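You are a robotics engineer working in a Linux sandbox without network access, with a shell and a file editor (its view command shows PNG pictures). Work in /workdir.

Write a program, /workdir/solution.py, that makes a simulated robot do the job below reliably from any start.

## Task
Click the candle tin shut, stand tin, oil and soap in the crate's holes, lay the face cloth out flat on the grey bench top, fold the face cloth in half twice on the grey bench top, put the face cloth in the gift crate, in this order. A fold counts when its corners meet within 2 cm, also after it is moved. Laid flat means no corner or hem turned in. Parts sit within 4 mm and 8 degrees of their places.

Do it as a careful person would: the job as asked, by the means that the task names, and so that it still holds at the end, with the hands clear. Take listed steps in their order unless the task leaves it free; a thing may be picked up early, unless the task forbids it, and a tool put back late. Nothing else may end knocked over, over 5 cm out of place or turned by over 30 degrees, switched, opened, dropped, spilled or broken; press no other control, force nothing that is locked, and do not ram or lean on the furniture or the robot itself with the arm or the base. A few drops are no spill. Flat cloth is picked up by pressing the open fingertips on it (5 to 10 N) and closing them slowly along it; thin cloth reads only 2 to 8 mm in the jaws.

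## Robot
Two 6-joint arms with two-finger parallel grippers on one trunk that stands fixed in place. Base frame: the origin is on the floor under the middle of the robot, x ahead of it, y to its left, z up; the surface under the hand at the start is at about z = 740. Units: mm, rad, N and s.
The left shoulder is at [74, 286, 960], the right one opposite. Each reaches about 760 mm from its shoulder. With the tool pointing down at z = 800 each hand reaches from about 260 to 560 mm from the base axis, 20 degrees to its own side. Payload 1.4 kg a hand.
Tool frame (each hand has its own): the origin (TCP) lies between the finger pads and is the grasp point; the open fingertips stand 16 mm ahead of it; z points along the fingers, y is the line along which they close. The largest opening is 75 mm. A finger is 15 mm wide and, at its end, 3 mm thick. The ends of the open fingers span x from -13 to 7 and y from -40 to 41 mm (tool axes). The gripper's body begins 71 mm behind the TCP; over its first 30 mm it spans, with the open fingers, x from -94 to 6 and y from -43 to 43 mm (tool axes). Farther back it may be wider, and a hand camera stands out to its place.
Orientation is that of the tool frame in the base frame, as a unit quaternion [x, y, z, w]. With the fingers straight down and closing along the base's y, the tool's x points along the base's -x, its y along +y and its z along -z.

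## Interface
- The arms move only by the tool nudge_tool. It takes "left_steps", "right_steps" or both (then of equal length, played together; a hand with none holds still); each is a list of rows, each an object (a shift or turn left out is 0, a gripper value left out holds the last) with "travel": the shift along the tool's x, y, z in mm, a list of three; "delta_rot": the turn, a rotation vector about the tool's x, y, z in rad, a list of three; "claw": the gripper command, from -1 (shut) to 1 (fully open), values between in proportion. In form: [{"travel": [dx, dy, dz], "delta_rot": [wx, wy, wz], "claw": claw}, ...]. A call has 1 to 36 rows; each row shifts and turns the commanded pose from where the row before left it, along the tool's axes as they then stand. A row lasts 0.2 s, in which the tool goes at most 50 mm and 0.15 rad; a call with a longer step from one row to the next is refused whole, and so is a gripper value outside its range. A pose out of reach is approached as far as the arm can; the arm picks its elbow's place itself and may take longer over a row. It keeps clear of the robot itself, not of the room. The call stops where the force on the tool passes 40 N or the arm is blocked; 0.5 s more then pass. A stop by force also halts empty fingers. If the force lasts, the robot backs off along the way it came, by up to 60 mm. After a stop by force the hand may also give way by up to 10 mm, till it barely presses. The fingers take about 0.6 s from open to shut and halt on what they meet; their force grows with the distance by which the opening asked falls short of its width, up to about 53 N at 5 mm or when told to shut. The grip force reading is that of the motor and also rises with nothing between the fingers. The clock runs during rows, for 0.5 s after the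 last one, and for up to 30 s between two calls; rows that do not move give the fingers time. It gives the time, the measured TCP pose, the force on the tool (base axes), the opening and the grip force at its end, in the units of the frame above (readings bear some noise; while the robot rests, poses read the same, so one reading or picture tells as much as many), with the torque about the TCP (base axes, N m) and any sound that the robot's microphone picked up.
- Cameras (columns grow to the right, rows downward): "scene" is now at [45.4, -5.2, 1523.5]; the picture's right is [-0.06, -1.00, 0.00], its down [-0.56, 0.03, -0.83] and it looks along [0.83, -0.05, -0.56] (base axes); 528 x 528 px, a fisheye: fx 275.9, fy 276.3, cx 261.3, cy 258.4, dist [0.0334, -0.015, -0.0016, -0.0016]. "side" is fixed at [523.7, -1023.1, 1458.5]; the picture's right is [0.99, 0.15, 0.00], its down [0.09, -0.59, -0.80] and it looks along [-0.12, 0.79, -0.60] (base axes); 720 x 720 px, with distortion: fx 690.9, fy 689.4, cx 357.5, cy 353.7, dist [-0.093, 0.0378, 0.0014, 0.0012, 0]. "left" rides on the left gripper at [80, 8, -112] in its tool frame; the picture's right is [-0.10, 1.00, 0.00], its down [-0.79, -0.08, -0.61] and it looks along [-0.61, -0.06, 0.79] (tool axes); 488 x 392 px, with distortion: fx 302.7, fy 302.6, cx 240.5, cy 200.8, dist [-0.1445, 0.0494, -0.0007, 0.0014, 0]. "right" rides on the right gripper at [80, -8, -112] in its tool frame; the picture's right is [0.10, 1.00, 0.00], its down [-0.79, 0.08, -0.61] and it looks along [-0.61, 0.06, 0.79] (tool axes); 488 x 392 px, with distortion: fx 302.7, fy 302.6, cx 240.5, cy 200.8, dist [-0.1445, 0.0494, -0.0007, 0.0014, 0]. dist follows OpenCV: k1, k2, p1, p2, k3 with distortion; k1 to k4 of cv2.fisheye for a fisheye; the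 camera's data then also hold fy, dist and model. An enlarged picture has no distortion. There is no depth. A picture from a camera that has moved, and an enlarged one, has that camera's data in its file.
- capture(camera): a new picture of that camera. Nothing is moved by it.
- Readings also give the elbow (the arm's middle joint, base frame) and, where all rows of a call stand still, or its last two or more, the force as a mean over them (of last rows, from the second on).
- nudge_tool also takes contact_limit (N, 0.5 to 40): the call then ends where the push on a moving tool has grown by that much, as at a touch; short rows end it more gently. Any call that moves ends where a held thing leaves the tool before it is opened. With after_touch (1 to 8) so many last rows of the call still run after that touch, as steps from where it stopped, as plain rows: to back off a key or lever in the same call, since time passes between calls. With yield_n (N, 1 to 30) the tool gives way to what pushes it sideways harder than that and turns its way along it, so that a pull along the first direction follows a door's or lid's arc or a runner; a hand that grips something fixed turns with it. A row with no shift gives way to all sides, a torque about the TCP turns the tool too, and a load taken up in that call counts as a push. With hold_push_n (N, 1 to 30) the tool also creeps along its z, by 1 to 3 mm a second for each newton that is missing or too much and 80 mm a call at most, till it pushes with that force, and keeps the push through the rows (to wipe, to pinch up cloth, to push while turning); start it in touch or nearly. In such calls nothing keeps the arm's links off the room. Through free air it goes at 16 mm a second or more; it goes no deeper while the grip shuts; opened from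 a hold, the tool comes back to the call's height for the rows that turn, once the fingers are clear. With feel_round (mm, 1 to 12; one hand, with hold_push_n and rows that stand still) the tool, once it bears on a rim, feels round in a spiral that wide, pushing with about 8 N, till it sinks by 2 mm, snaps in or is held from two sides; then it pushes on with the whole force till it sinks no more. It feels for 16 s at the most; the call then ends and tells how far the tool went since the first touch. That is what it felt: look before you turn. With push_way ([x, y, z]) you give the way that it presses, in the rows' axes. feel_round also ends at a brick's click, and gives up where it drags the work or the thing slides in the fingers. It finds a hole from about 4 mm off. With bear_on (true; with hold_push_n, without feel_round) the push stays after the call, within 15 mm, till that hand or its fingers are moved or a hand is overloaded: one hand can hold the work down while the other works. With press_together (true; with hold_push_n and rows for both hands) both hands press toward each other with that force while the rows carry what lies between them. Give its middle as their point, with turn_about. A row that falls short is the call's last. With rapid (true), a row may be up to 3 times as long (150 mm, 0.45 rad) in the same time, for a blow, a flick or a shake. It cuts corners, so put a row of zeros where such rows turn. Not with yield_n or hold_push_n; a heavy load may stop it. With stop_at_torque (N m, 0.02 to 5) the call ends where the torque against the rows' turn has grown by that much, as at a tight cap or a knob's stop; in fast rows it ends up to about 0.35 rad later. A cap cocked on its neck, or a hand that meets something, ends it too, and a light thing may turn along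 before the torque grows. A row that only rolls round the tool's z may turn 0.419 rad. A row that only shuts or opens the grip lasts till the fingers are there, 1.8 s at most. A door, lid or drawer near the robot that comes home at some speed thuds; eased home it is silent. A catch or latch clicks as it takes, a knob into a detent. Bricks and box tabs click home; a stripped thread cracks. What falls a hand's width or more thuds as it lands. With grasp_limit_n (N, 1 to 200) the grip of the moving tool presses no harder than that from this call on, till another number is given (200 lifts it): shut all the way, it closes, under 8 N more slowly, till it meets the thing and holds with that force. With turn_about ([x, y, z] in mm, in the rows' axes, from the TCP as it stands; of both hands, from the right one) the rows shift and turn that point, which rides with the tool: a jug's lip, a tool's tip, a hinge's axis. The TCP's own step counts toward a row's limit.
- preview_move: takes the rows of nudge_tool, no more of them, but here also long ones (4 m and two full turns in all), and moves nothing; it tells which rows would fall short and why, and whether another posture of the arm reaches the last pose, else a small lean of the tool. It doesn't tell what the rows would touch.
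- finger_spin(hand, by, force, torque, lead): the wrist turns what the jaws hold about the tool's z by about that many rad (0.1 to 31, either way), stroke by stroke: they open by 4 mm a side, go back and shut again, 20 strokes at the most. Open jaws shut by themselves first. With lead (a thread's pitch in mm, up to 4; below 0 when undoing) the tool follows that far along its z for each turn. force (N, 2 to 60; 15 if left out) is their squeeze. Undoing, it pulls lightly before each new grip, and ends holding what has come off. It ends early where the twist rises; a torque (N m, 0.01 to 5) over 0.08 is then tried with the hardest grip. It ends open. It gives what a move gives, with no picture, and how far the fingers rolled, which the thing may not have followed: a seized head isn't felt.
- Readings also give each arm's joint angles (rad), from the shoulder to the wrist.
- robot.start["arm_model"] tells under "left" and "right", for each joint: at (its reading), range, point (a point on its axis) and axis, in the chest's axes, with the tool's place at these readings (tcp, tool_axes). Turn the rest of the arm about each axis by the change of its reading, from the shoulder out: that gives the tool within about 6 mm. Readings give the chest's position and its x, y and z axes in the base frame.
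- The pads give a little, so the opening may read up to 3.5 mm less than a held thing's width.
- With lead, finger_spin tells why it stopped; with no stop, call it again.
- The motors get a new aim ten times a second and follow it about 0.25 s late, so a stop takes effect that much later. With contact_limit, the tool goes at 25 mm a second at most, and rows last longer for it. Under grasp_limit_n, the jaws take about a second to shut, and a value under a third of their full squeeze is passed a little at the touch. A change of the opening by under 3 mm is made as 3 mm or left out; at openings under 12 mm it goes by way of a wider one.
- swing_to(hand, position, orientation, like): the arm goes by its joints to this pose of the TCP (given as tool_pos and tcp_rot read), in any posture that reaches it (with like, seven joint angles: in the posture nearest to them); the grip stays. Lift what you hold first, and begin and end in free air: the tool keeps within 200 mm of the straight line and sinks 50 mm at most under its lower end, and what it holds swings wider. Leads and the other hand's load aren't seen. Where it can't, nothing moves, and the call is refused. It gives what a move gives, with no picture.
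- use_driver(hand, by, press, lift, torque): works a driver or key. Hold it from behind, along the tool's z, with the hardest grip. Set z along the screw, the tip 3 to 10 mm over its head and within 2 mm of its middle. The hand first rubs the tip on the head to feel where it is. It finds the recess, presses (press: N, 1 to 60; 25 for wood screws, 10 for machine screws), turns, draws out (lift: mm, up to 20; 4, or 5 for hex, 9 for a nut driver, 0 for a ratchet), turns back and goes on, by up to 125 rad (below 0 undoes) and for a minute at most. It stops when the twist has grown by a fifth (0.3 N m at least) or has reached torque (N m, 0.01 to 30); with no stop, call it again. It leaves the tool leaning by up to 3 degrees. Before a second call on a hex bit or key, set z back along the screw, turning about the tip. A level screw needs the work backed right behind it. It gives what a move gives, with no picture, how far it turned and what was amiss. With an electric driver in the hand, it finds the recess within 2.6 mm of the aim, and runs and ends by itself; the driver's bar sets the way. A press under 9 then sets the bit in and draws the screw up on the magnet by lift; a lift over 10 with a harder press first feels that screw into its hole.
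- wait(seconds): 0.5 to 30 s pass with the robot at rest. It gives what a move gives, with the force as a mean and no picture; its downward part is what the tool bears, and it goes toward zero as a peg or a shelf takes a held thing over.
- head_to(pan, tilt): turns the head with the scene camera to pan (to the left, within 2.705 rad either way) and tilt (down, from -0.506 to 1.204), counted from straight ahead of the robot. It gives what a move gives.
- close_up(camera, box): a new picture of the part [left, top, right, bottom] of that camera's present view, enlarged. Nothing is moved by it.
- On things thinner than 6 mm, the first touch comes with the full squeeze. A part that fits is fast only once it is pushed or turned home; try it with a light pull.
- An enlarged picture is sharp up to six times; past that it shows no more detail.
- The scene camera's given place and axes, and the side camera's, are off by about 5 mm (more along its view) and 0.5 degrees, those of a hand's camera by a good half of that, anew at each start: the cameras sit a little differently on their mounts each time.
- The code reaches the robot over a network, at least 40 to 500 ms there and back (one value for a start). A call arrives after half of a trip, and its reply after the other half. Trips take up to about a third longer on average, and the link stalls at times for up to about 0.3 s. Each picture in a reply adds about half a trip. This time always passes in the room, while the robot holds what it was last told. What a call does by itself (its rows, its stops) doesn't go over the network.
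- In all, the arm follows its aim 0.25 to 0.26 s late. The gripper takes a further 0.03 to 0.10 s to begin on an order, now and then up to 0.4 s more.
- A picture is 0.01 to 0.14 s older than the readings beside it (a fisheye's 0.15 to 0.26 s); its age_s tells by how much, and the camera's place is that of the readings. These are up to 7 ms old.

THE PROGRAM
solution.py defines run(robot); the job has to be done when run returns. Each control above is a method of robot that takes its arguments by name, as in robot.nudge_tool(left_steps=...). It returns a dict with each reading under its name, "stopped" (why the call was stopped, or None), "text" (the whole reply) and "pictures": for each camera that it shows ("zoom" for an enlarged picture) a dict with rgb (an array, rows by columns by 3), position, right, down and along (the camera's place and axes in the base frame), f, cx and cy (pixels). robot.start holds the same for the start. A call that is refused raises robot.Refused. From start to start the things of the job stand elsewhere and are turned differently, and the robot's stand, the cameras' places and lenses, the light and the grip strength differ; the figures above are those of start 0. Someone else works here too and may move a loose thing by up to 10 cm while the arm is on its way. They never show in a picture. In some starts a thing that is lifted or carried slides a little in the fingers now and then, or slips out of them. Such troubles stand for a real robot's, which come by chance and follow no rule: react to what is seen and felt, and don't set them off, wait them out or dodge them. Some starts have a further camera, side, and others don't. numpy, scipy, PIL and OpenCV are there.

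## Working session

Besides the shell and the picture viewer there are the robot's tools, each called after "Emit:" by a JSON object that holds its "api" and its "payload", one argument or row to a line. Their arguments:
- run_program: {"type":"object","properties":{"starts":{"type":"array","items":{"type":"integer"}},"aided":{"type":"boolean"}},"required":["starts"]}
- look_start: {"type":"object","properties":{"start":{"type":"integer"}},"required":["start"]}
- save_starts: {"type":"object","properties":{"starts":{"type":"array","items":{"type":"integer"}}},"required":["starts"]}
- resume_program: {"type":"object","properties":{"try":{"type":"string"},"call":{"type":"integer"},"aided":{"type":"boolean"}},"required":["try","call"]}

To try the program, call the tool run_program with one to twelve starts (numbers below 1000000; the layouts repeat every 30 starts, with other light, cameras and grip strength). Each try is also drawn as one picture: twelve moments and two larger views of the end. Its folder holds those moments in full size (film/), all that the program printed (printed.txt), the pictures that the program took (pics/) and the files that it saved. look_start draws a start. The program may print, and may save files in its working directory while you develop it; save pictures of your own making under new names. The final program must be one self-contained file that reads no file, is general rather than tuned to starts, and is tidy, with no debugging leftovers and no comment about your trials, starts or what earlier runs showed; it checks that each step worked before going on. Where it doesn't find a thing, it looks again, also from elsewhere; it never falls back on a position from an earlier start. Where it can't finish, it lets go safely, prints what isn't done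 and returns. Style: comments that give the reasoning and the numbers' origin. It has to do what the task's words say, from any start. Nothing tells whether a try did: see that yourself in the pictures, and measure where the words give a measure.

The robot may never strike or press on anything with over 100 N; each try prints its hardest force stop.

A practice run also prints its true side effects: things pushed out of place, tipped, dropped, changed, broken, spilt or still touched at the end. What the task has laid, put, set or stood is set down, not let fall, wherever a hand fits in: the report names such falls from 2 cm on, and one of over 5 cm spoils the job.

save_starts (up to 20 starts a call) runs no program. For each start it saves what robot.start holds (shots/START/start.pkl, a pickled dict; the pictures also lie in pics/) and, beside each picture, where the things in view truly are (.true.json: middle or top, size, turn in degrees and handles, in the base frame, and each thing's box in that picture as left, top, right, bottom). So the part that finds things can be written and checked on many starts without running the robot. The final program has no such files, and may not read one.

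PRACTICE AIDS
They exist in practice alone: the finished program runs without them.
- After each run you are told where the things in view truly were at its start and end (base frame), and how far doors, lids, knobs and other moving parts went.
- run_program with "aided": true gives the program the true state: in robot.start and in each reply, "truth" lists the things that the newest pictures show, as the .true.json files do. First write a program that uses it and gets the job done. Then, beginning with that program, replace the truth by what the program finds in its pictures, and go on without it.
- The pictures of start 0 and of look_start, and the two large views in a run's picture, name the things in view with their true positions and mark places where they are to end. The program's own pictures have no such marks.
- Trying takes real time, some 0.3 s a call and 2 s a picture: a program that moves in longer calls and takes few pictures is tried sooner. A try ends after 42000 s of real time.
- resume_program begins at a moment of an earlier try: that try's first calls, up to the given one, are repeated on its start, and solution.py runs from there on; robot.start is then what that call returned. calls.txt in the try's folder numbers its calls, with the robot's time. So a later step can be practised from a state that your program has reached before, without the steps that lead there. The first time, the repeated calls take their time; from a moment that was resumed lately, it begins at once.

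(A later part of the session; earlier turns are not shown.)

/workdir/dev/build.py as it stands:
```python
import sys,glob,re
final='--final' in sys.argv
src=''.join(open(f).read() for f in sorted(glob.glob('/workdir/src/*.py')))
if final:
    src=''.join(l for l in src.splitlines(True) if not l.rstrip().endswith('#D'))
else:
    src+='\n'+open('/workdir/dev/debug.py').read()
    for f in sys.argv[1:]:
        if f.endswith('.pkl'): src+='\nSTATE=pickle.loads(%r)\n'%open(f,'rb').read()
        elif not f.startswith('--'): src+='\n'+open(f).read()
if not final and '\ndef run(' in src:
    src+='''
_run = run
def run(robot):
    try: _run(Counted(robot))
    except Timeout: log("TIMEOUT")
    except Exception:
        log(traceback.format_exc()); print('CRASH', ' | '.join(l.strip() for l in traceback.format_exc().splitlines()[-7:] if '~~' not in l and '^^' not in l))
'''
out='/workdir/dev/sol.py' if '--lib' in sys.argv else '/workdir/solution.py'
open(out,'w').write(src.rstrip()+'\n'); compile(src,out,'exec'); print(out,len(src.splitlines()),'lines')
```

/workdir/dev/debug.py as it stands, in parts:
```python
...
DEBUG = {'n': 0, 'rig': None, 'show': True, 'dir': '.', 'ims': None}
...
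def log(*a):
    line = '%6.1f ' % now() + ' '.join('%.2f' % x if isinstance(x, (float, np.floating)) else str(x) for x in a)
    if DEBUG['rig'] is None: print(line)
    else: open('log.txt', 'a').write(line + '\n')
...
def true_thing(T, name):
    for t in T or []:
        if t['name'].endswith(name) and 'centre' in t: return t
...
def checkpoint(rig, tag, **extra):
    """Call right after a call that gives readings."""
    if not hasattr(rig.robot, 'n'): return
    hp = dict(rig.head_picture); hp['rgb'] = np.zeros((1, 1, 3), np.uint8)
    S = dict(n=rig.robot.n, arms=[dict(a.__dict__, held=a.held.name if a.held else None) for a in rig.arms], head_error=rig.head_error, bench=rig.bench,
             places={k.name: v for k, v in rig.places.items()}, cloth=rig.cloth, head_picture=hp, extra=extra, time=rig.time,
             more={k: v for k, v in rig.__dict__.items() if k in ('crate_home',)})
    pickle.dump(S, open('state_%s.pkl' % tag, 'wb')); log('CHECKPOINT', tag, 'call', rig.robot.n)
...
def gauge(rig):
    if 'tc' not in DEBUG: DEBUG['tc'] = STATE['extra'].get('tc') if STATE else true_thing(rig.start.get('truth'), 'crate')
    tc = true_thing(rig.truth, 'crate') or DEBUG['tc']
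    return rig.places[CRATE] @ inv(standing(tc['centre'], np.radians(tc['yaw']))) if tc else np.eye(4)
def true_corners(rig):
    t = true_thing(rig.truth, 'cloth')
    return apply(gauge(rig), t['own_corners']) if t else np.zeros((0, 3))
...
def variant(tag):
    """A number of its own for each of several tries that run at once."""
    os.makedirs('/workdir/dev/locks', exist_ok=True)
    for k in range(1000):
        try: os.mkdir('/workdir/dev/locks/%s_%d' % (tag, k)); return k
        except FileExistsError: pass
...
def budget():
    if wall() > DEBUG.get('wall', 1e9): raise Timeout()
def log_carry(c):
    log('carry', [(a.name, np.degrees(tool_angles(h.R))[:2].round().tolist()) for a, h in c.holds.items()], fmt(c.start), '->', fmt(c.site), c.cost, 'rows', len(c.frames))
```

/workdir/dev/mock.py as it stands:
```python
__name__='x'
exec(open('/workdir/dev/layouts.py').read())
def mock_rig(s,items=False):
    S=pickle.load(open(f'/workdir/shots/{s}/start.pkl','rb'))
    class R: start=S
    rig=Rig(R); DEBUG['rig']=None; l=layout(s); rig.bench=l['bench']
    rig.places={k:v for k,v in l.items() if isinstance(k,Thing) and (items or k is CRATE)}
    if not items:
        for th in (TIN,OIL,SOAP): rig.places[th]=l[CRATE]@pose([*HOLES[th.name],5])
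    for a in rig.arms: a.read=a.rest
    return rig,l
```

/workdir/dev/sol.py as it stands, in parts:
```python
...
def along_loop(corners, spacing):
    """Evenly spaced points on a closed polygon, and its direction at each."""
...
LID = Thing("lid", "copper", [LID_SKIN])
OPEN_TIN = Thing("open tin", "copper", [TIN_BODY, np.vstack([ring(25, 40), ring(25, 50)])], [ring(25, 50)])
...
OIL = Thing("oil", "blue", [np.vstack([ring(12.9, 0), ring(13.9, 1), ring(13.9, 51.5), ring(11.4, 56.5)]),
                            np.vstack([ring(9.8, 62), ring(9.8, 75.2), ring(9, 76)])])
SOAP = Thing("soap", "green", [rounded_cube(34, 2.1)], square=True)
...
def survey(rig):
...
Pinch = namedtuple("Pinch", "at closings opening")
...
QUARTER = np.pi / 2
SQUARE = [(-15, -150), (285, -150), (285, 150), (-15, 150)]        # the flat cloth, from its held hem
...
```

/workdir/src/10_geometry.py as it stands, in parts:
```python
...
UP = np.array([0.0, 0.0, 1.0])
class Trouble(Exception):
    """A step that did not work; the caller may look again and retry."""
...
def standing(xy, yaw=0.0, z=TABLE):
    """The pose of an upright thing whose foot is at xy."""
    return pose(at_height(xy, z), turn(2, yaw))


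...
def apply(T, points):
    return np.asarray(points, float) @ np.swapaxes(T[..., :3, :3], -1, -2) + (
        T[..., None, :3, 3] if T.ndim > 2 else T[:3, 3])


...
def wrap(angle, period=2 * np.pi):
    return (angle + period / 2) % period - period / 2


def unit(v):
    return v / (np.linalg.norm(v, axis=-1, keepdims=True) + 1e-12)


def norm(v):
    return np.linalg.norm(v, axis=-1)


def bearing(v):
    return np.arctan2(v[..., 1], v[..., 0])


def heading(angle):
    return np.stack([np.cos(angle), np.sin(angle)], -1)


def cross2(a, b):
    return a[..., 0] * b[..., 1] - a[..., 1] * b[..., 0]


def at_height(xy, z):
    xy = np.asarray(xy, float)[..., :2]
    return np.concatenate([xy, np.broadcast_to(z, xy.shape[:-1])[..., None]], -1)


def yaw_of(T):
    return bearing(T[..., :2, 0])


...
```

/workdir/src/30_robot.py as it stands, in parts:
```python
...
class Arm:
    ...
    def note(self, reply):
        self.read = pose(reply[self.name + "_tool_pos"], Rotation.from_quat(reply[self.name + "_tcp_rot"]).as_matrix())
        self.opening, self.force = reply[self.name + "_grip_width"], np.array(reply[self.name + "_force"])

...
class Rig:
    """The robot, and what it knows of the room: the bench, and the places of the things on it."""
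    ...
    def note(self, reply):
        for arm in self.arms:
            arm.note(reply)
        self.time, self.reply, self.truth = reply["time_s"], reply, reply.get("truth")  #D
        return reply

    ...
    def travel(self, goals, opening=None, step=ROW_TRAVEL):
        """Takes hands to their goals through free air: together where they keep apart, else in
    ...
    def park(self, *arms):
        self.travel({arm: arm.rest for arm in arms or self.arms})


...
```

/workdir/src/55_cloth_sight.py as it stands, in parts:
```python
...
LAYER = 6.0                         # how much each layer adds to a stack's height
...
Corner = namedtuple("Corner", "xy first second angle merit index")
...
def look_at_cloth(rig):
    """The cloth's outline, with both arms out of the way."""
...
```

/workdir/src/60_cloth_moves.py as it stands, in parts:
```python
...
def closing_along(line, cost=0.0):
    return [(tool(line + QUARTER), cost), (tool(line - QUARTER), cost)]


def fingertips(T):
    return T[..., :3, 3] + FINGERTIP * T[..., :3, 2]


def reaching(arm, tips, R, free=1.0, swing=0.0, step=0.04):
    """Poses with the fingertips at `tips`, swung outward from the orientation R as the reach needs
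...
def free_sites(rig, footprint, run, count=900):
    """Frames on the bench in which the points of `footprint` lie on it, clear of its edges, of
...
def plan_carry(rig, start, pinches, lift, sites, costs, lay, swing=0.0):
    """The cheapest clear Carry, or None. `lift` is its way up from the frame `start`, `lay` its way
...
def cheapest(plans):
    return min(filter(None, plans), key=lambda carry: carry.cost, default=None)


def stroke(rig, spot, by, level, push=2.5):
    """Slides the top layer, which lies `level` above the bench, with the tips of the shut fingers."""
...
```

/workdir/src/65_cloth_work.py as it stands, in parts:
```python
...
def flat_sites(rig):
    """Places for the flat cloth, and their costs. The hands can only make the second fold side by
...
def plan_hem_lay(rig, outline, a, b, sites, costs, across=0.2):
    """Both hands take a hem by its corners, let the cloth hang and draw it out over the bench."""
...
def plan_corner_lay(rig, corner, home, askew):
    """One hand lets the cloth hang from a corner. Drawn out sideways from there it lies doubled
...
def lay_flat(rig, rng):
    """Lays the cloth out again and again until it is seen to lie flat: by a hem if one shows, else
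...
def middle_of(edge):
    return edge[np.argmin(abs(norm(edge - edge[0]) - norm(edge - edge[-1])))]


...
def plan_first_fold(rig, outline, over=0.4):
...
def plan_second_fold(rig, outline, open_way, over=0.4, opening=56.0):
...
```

```bash
cd /workdir && cat > dev/c7.py <<'E'
def place_items(rig):
    G=gauge(rig)
    for n,th in (('candle tin',OPEN_TIN),('bottle',OIL),('cube',SOAP),('lid',LID)):
        t=true_thing(rig.start['truth'],n)
        if t: rig.places[th]=G@standing(t['centre'],np.radians(t['yaw']))
def cp(rig,tag,**kw): rig.park(); rig.note(rig.robot.wait(seconds=.5)); gauge(rig); checkpoint(rig,tag,tc=DEBUG['tc'],**kw)
def ints(a): return np.round(a).astype(int).tolist()
def stack(rig,order,axes):
    C=true_corners(rig)[order]; P=(C[:,:2]-C[:,:2].mean(0))@np.array(axes).T
    return ints(np.c_[P,C[:,2]-740]),'SPREAD %.0f'%norm(P[:,None]-P).max()
def plan_shift(rig,o,axes,kind,over):
    end,side=axes; mids=[middle_of(e) for e in o.edges]; mid=lambda w:mids[np.argmax([(m-o.centre)@w for m in mids])]
    Q=o.rim[o.quad]; corner=Q[np.argmax(Q@(end+side))]; L=125; grips=closing_along(QUARTER)
    if kind==0: p=mid(-end); way=unit(mid(end)-p); p=p+8*way; grips=closing_along(0)
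    if kind==1: p=mid(end); way=unit(mid(-end)-p); p=p+24*way
    if kind==2: p=mid(side); way=unit(mid(-side)-p); p=p+24*way
    if kind==3: way=unit(o.centre-corner); p=corner+48*way; L=150
    if kind==4: p=mid(-side); way=unit(mid(side)-p); p=p+8*way; grips=closing_along(0)
    sites=free_sites(rig,[(-40,-100),(170,-100),(170,100),(-40,100)],[(180,-85),(180,85)],3000)
    costs=norm(apply(sites,[(70,0,0)])[:,0,:2]-(410,0))/100; b=np.argsort(costs)[:200]
    lay=[(L,L+60),(L-3,L+20),(.76*L,.88*L,0,.3*over),(.48*L,.56*L,0,.7*over),(.2*L,40,0,over),(0,22,0,over)]
    return plan_carry(rig,standing(p,bearing(way)),[Pinch((0,0),(0,0),grips,60.)],[(5,50),(40,130),(60,L+70)],sites[b],costs[b],lay)
def folds(rig,o,rng,n):
    over=rng.choice([.2,.4,.6]); c=plan_first_fold(rig,o,over); log_carry(c)
    x=apply(inv(c.start),true_corners(rig)); pairs=[sorted(np.nonzero(x[:,1]*s>0)[0],key=lambda i:x[i,0]) for s in (1,-1)]   # bottom, top
    c.run(); way=c.site[:2,0]; o=look_at_cloth(rig)
    def miss(): C=true_corners(rig); return [ints((C[t]-C[b])@c.site[:3,:3]) for b,t in pairs]
    log('RES1 over',over,miss()); push=rng.choice([1.5,3.])
    for rnd in range(2):
        for (b,t),s in zip(pairs,(1,-1)):
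            C=true_corners(rig); by=(C[b]-C[t])[:2]
            if norm(by)>5:
                stroke(rig,C[t,:2]-20*way-20*s*c.site[:2,1],by,2*LAYER,push); D=true_corners(rig)-C
                log('RESS push',push,'asked',ints(by@c.site[:2,:2]),'top',ints(D[t]@c.site[:3,:3]),'bottom',ints(D[b]@c.site[:3,:3]),'miss',miss())
    o=look_at_cloth(rig); cp(rig,'half%d'%n,way=way,pairs=pairs); budget()
    over=rng.choice([0,.4,.8]); c=plan_second_fold(rig,o,way,over); log_carry(c)
    x=apply(inv(c.start),true_corners(rig)); lo,hi=sorted(pairs,key=lambda p:x[p[0],0]); order=[lo[1],lo[0],hi[0],hi[1]]
    R=(c.site@inv(c.start))[:2,:2]; axes=[c.site[:2,0],c.site[:2,1]*np.sign(c.start[:2,1]@way)]
    before=miss(); c.run(); o=look_at_cloth(rig); log('RES2 over',over,'was',before,*stack(rig,order,axes)); cp(rig,'quarter%d'%n,axes=axes,order=order)
    for kind in rng.permutation(5)[:3]:
        budget(); C=true_corners(rig)[order][:,:2]; spread=norm(C[:,None]-C).max()
        if spread>45: break
        if spread>14:
            k=np.argmax(norm(C-C.mean(0))); by=np.delete(C,k,0).mean(0)-C[k]; inward=-unit(axes[0]+axes[1])
            if k==3 or by@inward>0:
                stroke(rig,C[k]+(25 if k==3 else 8)*inward,by,LAYER*(k+1),push); o=look_at_cloth(rig); log('RESQ push',push,'layer',k,'asked',ints(np.array(axes)@by),*stack(rig,order,axes))
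        over=rng.choice([0,.6]) if kind in (0,4) else 0.; c=plan_shift(rig,o,axes,kind,over)
        if not c: log('no shift plan',kind); continue
        log_carry(c); c.run(); axes=[(c.site@inv(c.start))[:2,:2]@a for a in axes]; o=look_at_cloth(rig); log('RES3 kind',kind,'over',over,*stack(rig,order,axes))
def run(robot):
    DEBUG['wall']=4200; DEBUG['across']=[-.3,.5]
    rig=Rig(robot); survey(rig); place_items(rig); cp(rig,'cal'); rng=np.random.default_rng(variant('c7'))
    for n in range(4):
        o=lay_flat(rig,rng); cp(rig,'flat%d'%n); budget()
        try: folds(rig,o,rng,n)
        except Exception: log(traceback.format_exc())
E
cat > dev/t2.py <<'E'
exec(open('/workdir/dev/mock.py').read())
class Fake(Outline):
    def __init__(s,P):
        P=np.asarray(P)[:,:2]; P=P if cross2(P[1]-P[0],P[2]-P[1])>0 else P[::-1]; s.rim=along_loop(P,2.)[0]; s.centre=P.mean(0); s.area=abs(cross2(P,np.roll(P,-1,0)).sum())/2
import sys
items=len(sys.argv)>2
for s in eval(sys.argv[1]):
    rig,l=mock_rig(s,items); t=[time.time()]; out=[]
    def step(c,name):
        t.append(time.time()); out.append('%s %s(%.1fs)'%(name,'%.1f@%d,%d/%d'%(c.cost,*c.site[:2,3],np.degrees(yaw_of(c.site))) if c else None,t[-1]-t[-2]))
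        if not c: raise Trouble('')
        rig.travel({a:d[0] for a,d in c.down.items()},40.)
        for a in c.holds: a.read=reaching(a,fingertips(c.tracks[a][-1])+UP*70,c.tracks[a][-1][:3,:3])[0]
        rig.park(); t.append(time.time()); out.append('[%.1f]'%(t[-1]-t[-2])); return c
    def play(tracks,claws=None,**k):
        for a,tr in tracks.items(): a.read=tr[-1]
    rig.play=play
    try:
        sites,costs=flat_sites(rig); home=apply(sites[0],(135,0,0))[:2]
        C=np.array(l['cloth']['own_corners']); d=bearing(np.array(l['cloth']['centre'])-C[2])
        c=step(plan_corner_lay(rig,Corner(C[2,:2],heading(d-.78),heading(d+.78),1.57,1,0),home,0),'corner')
        side=1 if abs(wrap(yaw_of(c.frames[-1])-yaw_of(c.site)+.78))<.1 else -1
        P=apply(c.site,at_height([(-20,0),(255,125*side),(385,-135*side)],0))[:,:2]; P=P[::-1] if side==1 else P
        K=[Corner(P[i],unit(P[(i+1)%3]-P[i]),unit(P[i-1]-P[i]),[.8,1.57,.8][i],1,0) for i in range(3)]
        c=step(cheapest(plan_hem_lay(rig,Fake(P),K[i],K[i+1],sites,costs) for i in ((0,1) if side==1 else (1,0))),'hem')
        c=step(plan_first_fold(rig,Fake(apply(c.site,at_height(SQUARE,0)))),'f1')
        c=step(plan_second_fold(rig,Fake(apply(c.site,at_height([(-12,-148),(135,-148),(135,148),(-12,148)],0))),c.site[:2,0]),'f2')
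    except Trouble as e: out.append('TROUBLE %s'%e)
    print(s,*out,flush=True)
E
python3 dev/build.py --lib && (python3 dev/t2.py "range(0,15)" > /tmp/a & python3 dev/t2.py "range(15,30)" > /tmp/b; wait; cat /tmp/a /tmp/b)
```

```text
/workdir/dev/sol.py 1697 lines
0 corner 0.7@354,-218/54(1.5s) [0.1] hem 2.4@650,71/-177(0.6s) [0.2] f1 0.9@476,-10/68(1.1s) [0.1] f2 0.1@356,-17/9(0.7s) [0.1]
1 corner 0.7@505,269/-96(1.4s) [0.1] hem 2.5@639,39/-179(0.6s) [0.1] f1 0.9@480,-40/66(1.3s) [0.1] f2 0.1@350,-13/-1(0.6s) [0.2]
2 corner 0.3@411,-7/88(1.3s) [0.1] hem 1.6@572,206/-174(0.7s) [0.2] f1 None(1.2s) TROUBLE 
3 corner 0.5@339,-149/76(0.9s) [0.1] hem 0.7@539,39/-179(0.4s) [0.1] f1 0.3@413,68/-74(1.0s) [0.1] f2 None(0.6s) TROUBLE 
4 corner 0.5@419,-146/90(0.7s) [0.1] hem 1.1@598,25/176(0.5s) [0.1] f1 0.5@438,81/-72(0.9s) [0.1] f2 0.1@350,2/-5(0.4s) [0.1]
5 corner 0.9@336,-99/78(0.9s) [0.0] hem 0.8@544,-14/-179(0.3s) [0.1] f1 0.6@408,45/-56(1.1s) [0.1] f2 0.1@339,-6/7(0.4s) [0.1]
6 corner 0.5@349,-112/83(0.8s) [0.0] hem 0.6@544,56/-179(0.3s) [0.1] f1 0.8@424,-58/110(1.1s) [0.1] f2 0.1@339,-6/7(0.4s) [0.1]
7 corner 0.6@435,245/-99(1.1s) [0.1] hem 0.8@544,103/-177(0.7s) [0.1] f1 0.8@433,-50/118(1.0s) [0.1] f2 0.1@349,2/-1(0.4s) [0.1]
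8 corner 1.0@326,10/78(0.7s) [0.2] hem 2.6@560,137/137(0.3s) [0.4] f1 None(0.5s) TROUBLE 
9 corner 1.1@374,-136/77(0.8s) [0.0] hem 2.1@644,103/177(0.7s) [0.1] f1 1.0@473,31/-70(0.7s) [0.1] f2 0.2@368,-11/6(0.4s) [0.1]
10 corner 0.5@356,-168/87(0.8s) [0.0] hem 0.6@548,25/176(0.6s) [0.1] f1 0.4@413,43/-77(0.9s) [0.1] f2 0.1@351,-4/2(0.4s) [0.1]
11 corner 0.6@407,263/-83(0.8s) [0.0] hem 1.7@596,31/177(0.4s) [0.1] f1 0.4@423,81/-70(0.9s) [0.1] f2 0.1@356,10/-8(0.4s) [0.1]
12 corner 0.6@414,5/73(0.8s) [0.0] hem 3.1@618,78/124(0.1s) [0.1] f1 None(0.5s) TROUBLE 
13 corner 0.6@547,305/-102(0.8s) [0.0] hem 3.1@648,117/-179(0.5s) [0.1] f1 None(0.7s) TROUBLE 
14 corner 0.8@363,-68/84(0.8s) [0.0] hem 0.6@546,31/177(0.3s) [0.1] f1 0.6@423,72/-55(1.0s) [0.1] f2 0.1@340,4/5(0.4s) [0.1]
15 corner 0.5@338,-162/74(1.5s) [0.1] hem 0.6@548,25/176(0.6s) [0.2] f1 0.4@413,43/-77(1.8s) [0.2] f2 0.1@351,-4/2(0.7s) [0.2]
16 corner 0.4@404,245/-96(1.5s) [0.1] hem 0.9@549,35/-174(1.4s) [0.1] f1 0.6@431,94/-63(1.9s) [0.2] f2 0.1@347,-3/0(0.6s) [0.1]
17 corner 0.5@353,-241/64(1.4s) [0.1] hem 1.7@596,112/177(0.5s) [0.1] f1 0.5@428,81/-68(1.0s) [0.1] f2 0.1@482,9/179(0.4s) [0.1]
18 corner 0.4@445,32/97(0.8s) [0.1] hem None(0.1s) TROUBLE 
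19 TROUBLE there is no room on the bench for the cloth within both hands' reach
20 corner 0.8@347,-147/68(1.2s) [0.1] hem 1.4@596,31/177(0.5s) [0.1] f1 0.4@423,81/-70(1.3s) [0.2] f2 0.1@356,10/-8(0.6s) [0.1]
21 corner 0.6@354,-218/54(1.0s) [0.0] hem 2.4@650,71/-177(0.4s) [0.1] f1 0.9@476,-10/68(1.1s) [0.1] f2 0.1@356,-17/9(0.6s) [0.1]
22 corner 0.5@321,-168/77(1.0s) [0.1] hem 0.6@548,25/176(0.6s) [0.1] f1 0.4@413,43/-77(1.5s) [0.1] f2 0.1@351,-4/2(0.6s) [0.1]
23 corner 0.5@353,-241/64(1.1s) [0.0] hem 1.7@596,112/177(0.4s) [0.1] f1 0.5@428,81/-68(1.0s) [0.2] f2 0.1@482,9/179(0.4s) [0.1]
24 corner 0.5@377,-14/91(0.5s) [0.2] hem 2.4@552,103/140(0.4s) [0.5] f1 None(0.6s) TROUBLE 
25 corner 0.6@354,-218/54(1.0s) [0.1] hem 2.4@650,71/-177(0.6s) [0.1] f1 0.9@476,-10/68(1.1s) [0.1] f2 0.1@356,-17/9(0.6s) [0.1]
26 corner 1.3@457,313/-83(1.2s) [0.1] hem 2.5@650,71/-177(0.6s) [0.1] f1 0.9@476,-10/68(0.7s) [0.1] f2 0.1@356,-17/9(0.5s) [0.2]
27 corner 0.6@328,343/-69(0.7s) [0.3] hem 1.2@558,124/176(0.4s) [1.0] f1 1.0@449,26/123(1.4s) [0.6] f2 0.1@349,-4/4(0.5s) [0.1]
28 corner 0.4@330,-164/70(1.0s) [0.1] hem 0.6@558,45/179(0.4s) [0.2] f1 0.8@433,-43/116(1.3s) [0.1] f2 None(0.8s) TROUBLE 
29 corner 0.5@321,-168/77(1.4s) [0.1] hem 0.6@548,25/176(0.6s) [0.2] f1 0.4@413,43/-77(1.3s) [0.2] f2 0.1@351,-4/2(0.6s) [0.1]
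```

```bash
cd /workdir && python3 dev/build.py dev/c7.py
```

```text
/workdir/solution.py 1761 lines
```

Emit:
{"api": "run_program", "payload": {
  "starts": [4,6,7,10,14,16,17,20,22,34,37,40],
  "aided": true
}}

```text
start 4: the program ran to its end; ended at 576 s after 203 calls; force stops 0; side effects: none; picture: runs/021_start4/film.png
truly, at the start (base frame, mm): gift crate middle [538.0, -335.0, 760.0], turned -97.0 degrees; copper candle tin middle [308.0, -586.0, 765.0], turned -40.0 degrees; bath oil bottle middle [424.0, -564.0, 778.0], turned -118.0 degrees; soap cube middle [344.0, -510.0, 757.0], turned -4.0 degrees; copper tin lid middle [323.0, -432.0, 746.0], turned -112.0 degrees; face cloth middle [376.0, -90.0, 765.0], its own corners [[400.0, -16.0, 743.0], [336.0, -95.0, 743.0], [390.0, -234.0, 743.0], [442.0, -8.0, 743.0]], 28% lying open; grey bench top top [523.0, -150.0, 740.0], turned -90.0 degrees; gift crate top [542.0, -298.0, 745.0], turned -97.0 degrees
truly, at the end (base frame, mm): gift crate middle [538.0, -335.0, 760.0], turned -97.0 degrees; copper candle tin middle [308.0, -586.0, 765.0], turned -40.0 degrees; bath oil bottle middle [424.0, -564.0, 778.0], turned -118.0 degrees; soap cube middle [344.0, -510.0, 757.0], turned -4.0 degrees; copper tin lid middle [323.0, -432.0, 746.0], turned -112.0 degrees; face cloth middle [368.0, 54.0, 746.0], its own corners [[480.0, -82.0, 743.0], [438.0, 211.0, 743.0], [402.0, 198.0, 749.0], [394.0, -98.0, 747.0]], 59% lying open; grey bench top top [523.0, -150.0, 740.0], turned -90.0 degrees; gift crate top [542.0, -298.0, 745.0], turned -97.0 degrees

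start 6: the program ran to its end; ended at 552 s after 202 calls; force stops 0; side effects: none; picture: runs/021_start6/film.png
truly, at the start (base frame, mm): gift crate middle [502.0, -373.0, 760.0], turned -63.0 degrees; copper candle tin middle [253.0, -474.0, 765.0], turned 63.0 degrees; bath oil bottle middle [209.0, -224.0, 778.0], turned 25.0 degrees; soap cube middle [309.0, -264.0, 757.0], turned -178.0 degrees; copper tin lid middle [225.0, -573.0, 746.0], turned 57.0 degrees; face cloth middle [411.0, -59.0, 763.0], its own corners [[415.0, 13.0, 744.0], [354.0, -78.0, 743.0], [445.0, -213.0, 743.0], [439.0, 26.0, 743.0]], 31% lying open; grey bench top top [423.0, -100.0, 740.0], turned -90.0 degrees; gift crate top [484.0, -339.0, 745.0], turned -63.0 degrees
truly, at the end (base frame, mm): gift crate middle [502.0, -373.0, 760.0], turned -63.0 degrees; copper candle tin middle [253.0, -474.0, 765.0], turned 63.0 degrees; bath oil bottle middle [209.0, -224.0, 778.0], turned 25.0 degrees; soap cube middle [309.0, -264.0, 757.0], turned -178.0 degrees; copper tin lid middle [225.0, -573.0, 746.0], turned 57.0 degrees; face cloth middle [357.0, 89.0, 753.0], its own corners [[384.0, 50.0, 748.0], [351.0, -64.0, 743.0], [472.0, 79.0, 743.0], [306.0, 287.0, 752.0]], 43% lying open; grey bench top top [423.0, -100.0, 740.0], turned -90.0 degrees; gift crate top [484.0, -339.0, 745.0], turned -63.0 degrees

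start 7: the program ran to its end; ended at 636 s after 209 calls; force stops 0; side effects: none; picture: runs/021_start7/film.png
truly, at the start (base frame, mm): gift crate middle [533.0, -356.0, 760.0], turned 69.0 degrees; copper candle tin middle [323.0, -200.0, 765.0], turned 147.0 degrees; bath oil bottle middle [333.0, -486.0, 778.0], turned -28.0 degrees; soap cube middle [255.0, -48.0, 757.0], turned 169.0 degrees; copper tin lid middle [304.0, -363.0, 746.0], turned 137.0 degrees; face cloth middle [451.0, 33.0, 763.0], its own corners [[473.0, 97.0, 743.0], [397.0, 36.0, 743.0], [422.0, -125.0, 743.0], [535.0, 110.0, 743.0]], 31% lying open; grey bench top top [473.0, -50.0, 740.0], turned -90.0 degrees; gift crate top [520.0, -392.0, 745.0], turned 69.0 degrees
truly, at the end (base frame, mm): gift crate middle [533.0, -356.0, 760.0], turned 69.0 degrees; copper candle tin middle [323.0, -200.0, 765.0], turned 147.0 degrees; bath oil bottle middle [333.0, -486.0, 778.0], turned -28.0 degrees; soap cube middle [255.0, -48.0, 757.0], turned 169.0 degrees; copper tin lid middle [304.0, -363.0, 746.0], turned 137.0 degrees; face cloth middle [423.0, 59.0, 743.0], its own corners [[544.0, 227.0, 748.0], [593.0, -66.0, 744.0], [302.0, -106.0, 745.0], [253.0, 184.0, 745.0]], 100% lying open; grey bench top top [473.0, -50.0, 740.0], turned -90.0 degrees; gift crate top [520.0, -392.0, 745.0], turned 69.0 degrees

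start 10: the program ran to its end; ended at 575 s after 221 calls; force stops 0; side effects: none; picture: runs/021_start10/film.png
truly, at the start (base frame, mm): gift crate middle [518.0, -389.0, 760.0], turned 179.0 degrees; copper candle tin middle [330.0, -218.0, 765.0], turned -5.0 degrees; bath oil bottle middle [315.0, -565.0, 778.0], turned 113.0 degrees; soap cube middle [339.0, -643.0, 757.0], turned -14.0 degrees; copper tin lid middle [299.0, -423.0, 746.0], turned -106.0 degrees; face cloth middle [427.0, -59.0, 764.0], its own corners [[431.0, 8.0, 743.0], [377.0, -70.0, 744.0], [451.0, -212.0, 743.0], [446.0, 16.0, 743.0]], 30% lying open; grey bench top top [473.0, -150.0, 740.0], turned -90.0 degrees; gift crate top [556.0, -390.0, 745.0], turned 179.0 degrees
truly, at the end (base frame, mm): gift crate middle [518.0, -389.0, 760.0], turned 179.0 degrees; copper candle tin middle [330.0, -218.0, 765.0], turned -5.0 degrees; bath oil bottle middle [315.0, -565.0, 778.0], turned 113.0 degrees; soap cube middle [339.0, -643.0, 757.0], turned -14.0 degrees; copper tin lid middle [299.0, -423.0, 746.0], turned -106.0 degrees; face cloth middle [375.0, 120.0, 750.0], its own corners [[473.0, 6.0, 743.0], [345.0, -55.0, 743.0], [487.0, 151.0, 743.0], [425.0, 282.0, 743.0]], 51% lying open; grey bench top top [473.0, -150.0, 740.0], turned -90.0 degrees; gift crate top [556.0, -390.0, 745.0], turned 179.0 degrees

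start 14: the program ran to its end; ended at 618 s after 207 calls; force stops 0; side effects: none; picture: runs/021_start14/film.png
truly, at the start (base frame, mm): gift crate middle [546.0, -365.0, 760.0], turned 52.0 degrees; copper candle tin middle [310.0, -464.0, 765.0], turned 99.0 degrees; bath oil bottle middle [235.0, -594.0, 778.0], turned 110.0 degrees; soap cube middle [306.0, -574.0, 757.0], turned -134.0 degrees; copper tin lid middle [318.0, -333.0, 746.0], turned -77.0 degrees; face cloth middle [452.0, -7.0, 765.0], its own corners [[478.0, 68.0, 743.0], [410.0, -12.0, 743.0], [465.0, -144.0, 743.0], [528.0, 73.0, 744.0]], 28% lying open; grey bench top top [473.0, -100.0, 740.0], turned -90.0 degrees; gift crate top [523.0, -395.0, 745.0], turned 52.0 degrees
truly, at the end (base frame, mm): gift crate middle [519.0, -433.0, 760.0], turned 51.0 degrees; copper candle tin middle [310.0, -464.0, 765.0], turned 99.0 degrees; bath oil bottle middle [235.0, -594.0, 778.0], turned 110.0 degrees; soap cube middle [306.0, -574.0, 757.0], turned -134.0 degrees; copper tin lid middle [318.0, -333.0, 746.0], turned -77.0 degrees; face cloth middle [430.0, 43.0, 746.0], its own corners [[580.0, 173.0, 757.0], [332.0, 66.0, 748.0], [264.0, -80.0, 743.0], [559.0, -94.0, 743.0]], 76% lying open; grey bench top top [473.0, -100.0, 740.0], turned -90.0 degrees; gift crate top [495.0, -463.0, 745.0], turned 51.0 degrees

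start 16: the program ran to its end; ended at 537 s after 191 calls; force stops 0; side effects: none; picture: runs/021_start16/film.png
truly, at the start (base frame, mm): gift crate middle [533.0, -294.0, 760.0], turned 22.0 degrees; copper candle tin middle [471.0, 25.0, 765.0], turned 126.0 degrees; bath oil bottle middle [322.0, -259.0, 778.0], turned 42.0 degrees; soap cube middle [416.0, -113.0, 757.0], turned 97.0 degrees; copper tin lid middle [272.0, 47.0, 746.0], turned 55.0 degrees; face cloth middle [425.0, 165.0, 764.0], its own corners [[476.0, 220.0, 743.0], [376.0, 189.0, 743.0], [363.0, 30.0, 743.0], [518.0, 209.0, 745.0]], 29% lying open; grey bench top top [473.0, 50.0, 740.0], turned -90.0 degrees; gift crate top [498.0, -308.0, 745.0], turned 22.0 degrees
truly, at the end (base frame, mm): gift crate middle [533.0, -294.0, 760.0], turned 22.0 degrees; copper candle tin middle [471.0, 25.0, 765.0], turned 126.0 degrees; bath oil bottle middle [322.0, -259.0, 778.0], turned 42.0 degrees; soap cube middle [416.0, -115.0, 757.0], turned 97.0 degrees; copper tin lid middle [272.0, 47.0, 746.0], turned 55.0 degrees; face cloth middle [422.0, 95.0, 754.0], its own corners [[318.0, 4.0, 743.0], [503.0, 44.0, 815.0], [483.0, 303.0, 755.0], [496.0, 43.0, 794.0]], 45% lying open; grey bench top top [473.0, 50.0, 740.0], turned -90.0 degrees; gift crate top [498.0, -308.0, 745.0], turned 22.0 degrees

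start 17: the program ran to its end; ended at 562 s after 217 calls; force stops 0; side effects: none; picture: runs/021_start17/film.png
truly, at the start (base frame, mm): gift crate middle [605.0, -410.0, 760.0], turned 138.0 degrees; copper candle tin middle [352.0, -255.0, 765.0], turned -81.0 degrees; bath oil bottle middle [379.0, -411.0, 778.0], turned 160.0 degrees; soap cube middle [386.0, -539.0, 757.0], turned 121.0 degrees; copper tin lid middle [304.0, -355.0, 746.0], turned -66.0 degrees; face cloth middle [478.0, -40.0, 764.0], its own corners [[515.0, 13.0, 745.0], [422.0, -25.0, 743.0], [427.0, -191.0, 743.0], [546.0, 17.0, 743.0]], 31% lying open; grey bench top top [523.0, -50.0, 740.0], turned -90.0 degrees; gift crate top [633.0, -436.0, 745.0], turned 138.0 degrees
truly, at the end (base frame, mm): gift crate middle [605.0, -410.0, 760.0], turned 138.0 degrees; copper candle tin middle [352.0, -255.0, 765.0], turned -81.0 degrees; bath oil bottle middle [379.0, -411.0, 778.0], turned 160.0 degrees; soap cube middle [386.0, -539.0, 757.0], turned 121.0 degrees; copper tin lid middle [304.0, -355.0, 746.0], turned -66.0 degrees; face cloth middle [431.0, -55.0, 749.0], its own corners [[449.0, 108.0, 743.0], [512.0, -42.0, 751.0], [430.0, -71.0, 760.0], [351.0, 65.0, 743.0]], 48% lying open; grey bench top top [523.0, -50.0, 740.0], turned -90.0 degrees; gift crate top [633.0, -436.0, 745.0], turned 138.0 degrees

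start 20: the program ran to its end; ended at 605 s after 211 calls; force stops 3, the hardest at 40 N; side effects: none; picture: runs/021_start20/film.png
truly, at the start (base frame, mm): gift crate middle [568.0, -362.0, 760.0], turned 131.0 degrees; copper candle tin middle [314.0, -232.0, 765.0], turned 158.0 degrees; bath oil bottle middle [325.0, -374.0, 778.0], turned -140.0 degrees; soap cube middle [297.0, -540.0, 757.0], turned -130.0 degrees; copper tin lid middle [323.0, -452.0, 746.0], turned 64.0 degrees; face cloth middle [496.0, 10.0, 766.0], its own corners [[549.0, 57.0, 743.0], [449.0, 21.0, 743.0], [423.0, -127.0, 743.0], [559.0, 56.0, 743.0]], 27% lying open; grey bench top top [523.0, -100.0, 740.0], turned -90.0 degrees; gift crate top [593.0, -390.0, 745.0], turned 131.0 degrees
truly, at the end (base frame, mm): gift crate middle [568.0, -362.0, 760.0], turned 131.0 degrees; copper candle tin middle [314.0, -232.0, 765.0], turned 158.0 degrees; bath oil bottle middle [325.0, -374.0, 778.0], turned -140.0 degrees; soap cube middle [297.0, -540.0, 757.0], turned -130.0 degrees; copper tin lid middle [323.0, -452.0, 746.0], turned 64.0 degrees; face cloth middle [442.0, 48.0, 743.0], its own corners [[285.0, -84.0, 745.0], [570.0, -116.0, 744.0], [606.0, 176.0, 743.0], [314.0, 211.0, 743.0]], 100% lying open; grey bench top top [523.0, -100.0, 740.0], turned -90.0 degrees; gift crate top [593.0, -390.0, 745.0], turned 131.0 degrees

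start 22: the program ran to its end; ended at 648 s after 246 calls; force stops 0; side effects: none; picture: runs/021_start22/film.png
truly, at the start (base frame, mm): gift crate middle [535.0, -506.0, 760.0], turned 41.0 degrees; copper candle tin middle [344.0, -227.0, 765.0], turned -67.0 degrees; bath oil bottle middle [313.0, -456.0, 778.0], turned -168.0 degrees; soap cube middle [234.0, -373.0, 757.0], turned -172.0 degrees; copper tin lid middle [301.0, -605.0, 746.0], turned -107.0 degrees; face cloth middle [394.0, -50.0, 764.0], its own corners [[415.0, 24.0, 743.0], [341.0, -47.0, 743.0], [379.0, -200.0, 743.0], [463.0, 28.0, 744.0]], 30% lying open; grey bench top top [473.0, -150.0, 740.0], turned -90.0 degrees; gift crate top [506.0, -531.0, 745.0], turned 41.0 degrees
truly, at the end (base frame, mm): gift crate middle [535.0, -506.0, 760.0], turned 41.0 degrees; copper candle tin middle [303.0, -207.0, 765.0], turned -93.0 degrees; bath oil bottle middle [313.0, -456.0, 778.0], turned -168.0 degrees; soap cube middle [234.0, -373.0, 757.0], turned -172.0 degrees; copper tin lid middle [301.0, -605.0, 746.0], turned -107.0 degrees; face cloth middle [449.0, 3.0, 747.0], its own corners [[325.0, -104.0, 752.0], [321.0, -98.0, 743.0], [610.0, -25.0, 748.0], [611.0, -21.0, 753.0]], 51% lying open; grey bench top top [473.0, -150.0, 740.0], turned -90.0 degrees; gift crate top [506.0, -531.0, 745.0], turned 41.0 degrees

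start 34: the program ran to its end; ended at 585 s after 214 calls; force stops 0; side effects: none; picture: runs/021_start34/film.png
truly, at the start (base frame, mm): gift crate middle [538.0, -335.0, 760.0], turned -97.0 degrees; copper candle tin middle [308.0, -586.0, 765.0], turned -40.0 degrees; bath oil bottle middle [424.0, -564.0, 778.0], turned -118.0 degrees; soap cube middle [344.0, -510.0, 757.0], turned -4.0 degrees; copper tin lid middle [323.0, -432.0, 746.0], turned -112.0 degrees; face cloth middle [376.0, -90.0, 765.0], its own corners [[400.0, -16.0, 743.0], [336.0, -95.0, 743.0], [390.0, -234.0, 743.0], [442.0, -8.0, 743.0]], 28% lying open; grey bench top top [523.0, -150.0, 740.0], turned -90.0 degrees; gift crate top [542.0, -298.0, 745.0], turned -97.0 degrees
truly, at the end (base frame, mm): gift crate middle [538.0, -335.0, 760.0], turned -97.0 degrees; copper candle tin middle [308.0, -586.0, 765.0], turned -40.0 degrees; bath oil bottle middle [424.0, -564.0, 778.0], turned -118.0 degrees; soap cube middle [344.0, -510.0, 757.0], turned -4.0 degrees; copper tin lid middle [323.0, -432.0, 746.0], turned -112.0 degrees; face cloth middle [431.0, 36.0, 745.0], its own corners [[574.0, -117.0, 743.0], [319.0, 7.0, 752.0], [279.0, 176.0, 743.0], [574.0, 179.0, 744.0]], 89% lying open; grey bench top top [523.0, -150.0, 740.0], turned -90.0 degrees; gift crate top [542.0, -298.0, 745.0], turned -97.0 degrees

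start 37: the program ran to its end; ended at 584 s after 215 calls; force stops 0; side effects: none; picture: runs/021_start37/film.png
truly, at the start (base frame, mm): gift crate middle [533.0, -356.0, 760.0], turned 69.0 degrees; copper candle tin middle [323.0, -200.0, 765.0], turned 147.0 degrees; bath oil bottle middle [333.0, -486.0, 778.0], turned -28.0 degrees; soap cube middle [255.0, -48.0, 757.0], turned 169.0 degrees; copper tin lid middle [304.0, -363.0, 746.0], turned 137.0 degrees; face cloth middle [451.0, 33.0, 763.0], its own corners [[473.0, 97.0, 743.0], [397.0, 36.0, 743.0], [422.0, -125.0, 743.0], [535.0, 110.0, 743.0]], 31% lying open; grey bench top top [473.0, -50.0, 740.0], turned -90.0 degrees; gift crate top [520.0, -392.0, 745.0], turned 69.0 degrees
truly, at the end (base frame, mm): gift crate middle [533.0, -356.0, 760.0], turned 69.0 degrees; copper candle tin middle [323.0, -200.0, 765.0], turned 147.0 degrees; bath oil bottle middle [333.0, -486.0, 778.0], turned -28.0 degrees; soap cube middle [255.0, -48.0, 757.0], turned 169.0 degrees; copper tin lid middle [304.0, -363.0, 746.0], turned 137.0 degrees; face cloth middle [420.0, 145.0, 743.0], its own corners [[306.0, 315.0, 754.0], [590.0, 266.0, 743.0], [542.0, -26.0, 743.0], [249.0, 25.0, 743.0]], 100% lying open; grey bench top top [473.0, -50.0, 740.0], turned -90.0 degrees; gift crate top [520.0, -392.0, 745.0], turned 69.0 degrees

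start 40: the program ran to its end; ended at 526 s after 191 calls; force stops 0; side effects: none; picture: runs/021_start40/film.png
truly, at the start (base frame, mm): gift crate middle [518.0, -389.0, 760.0], turned 179.0 degrees; copper candle tin middle [330.0, -218.0, 765.0], turned -5.0 degrees; bath oil bottle middle [315.0, -565.0, 778.0], turned 113.0 degrees; soap cube middle [339.0, -643.0, 757.0], turned -14.0 degrees; copper tin lid middle [299.0, -423.0, 746.0], turned -106.0 degrees; face cloth middle [427.0, -59.0, 764.0], its own corners [[431.0, 8.0, 743.0], [377.0, -69.0, 744.0], [451.0, -212.0, 743.0], [446.0, 16.0, 743.0]], 30% lying open; grey bench top top [473.0, -150.0, 740.0], turned -90.0 degrees; gift crate top [556.0, -389.0, 745.0], turned 179.0 degrees
truly, at the end (base frame, mm): gift crate middle [518.0, -389.0, 760.0], turned 179.0 degrees; copper candle tin middle [330.0, -218.0, 765.0], turned -5.0 degrees; bath oil bottle middle [315.0, -565.0, 778.0], turned 113.0 degrees; soap cube middle [339.0, -643.0, 757.0], turned -14.0 degrees; copper tin lid middle [299.0, -423.0, 746.0], turned -106.0 degrees; face cloth middle [439.0, 49.0, 743.0], its own corners [[550.0, 227.0, 748.0], [272.0, 166.0, 743.0], [325.0, -127.0, 743.0], [615.0, -60.0, 743.0]], 100% lying open; grey bench top top [473.0, -150.0, 740.0], turned -90.0 degrees; gift crate top [556.0, -389.0, 745.0], turned 179.0 degrees
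```

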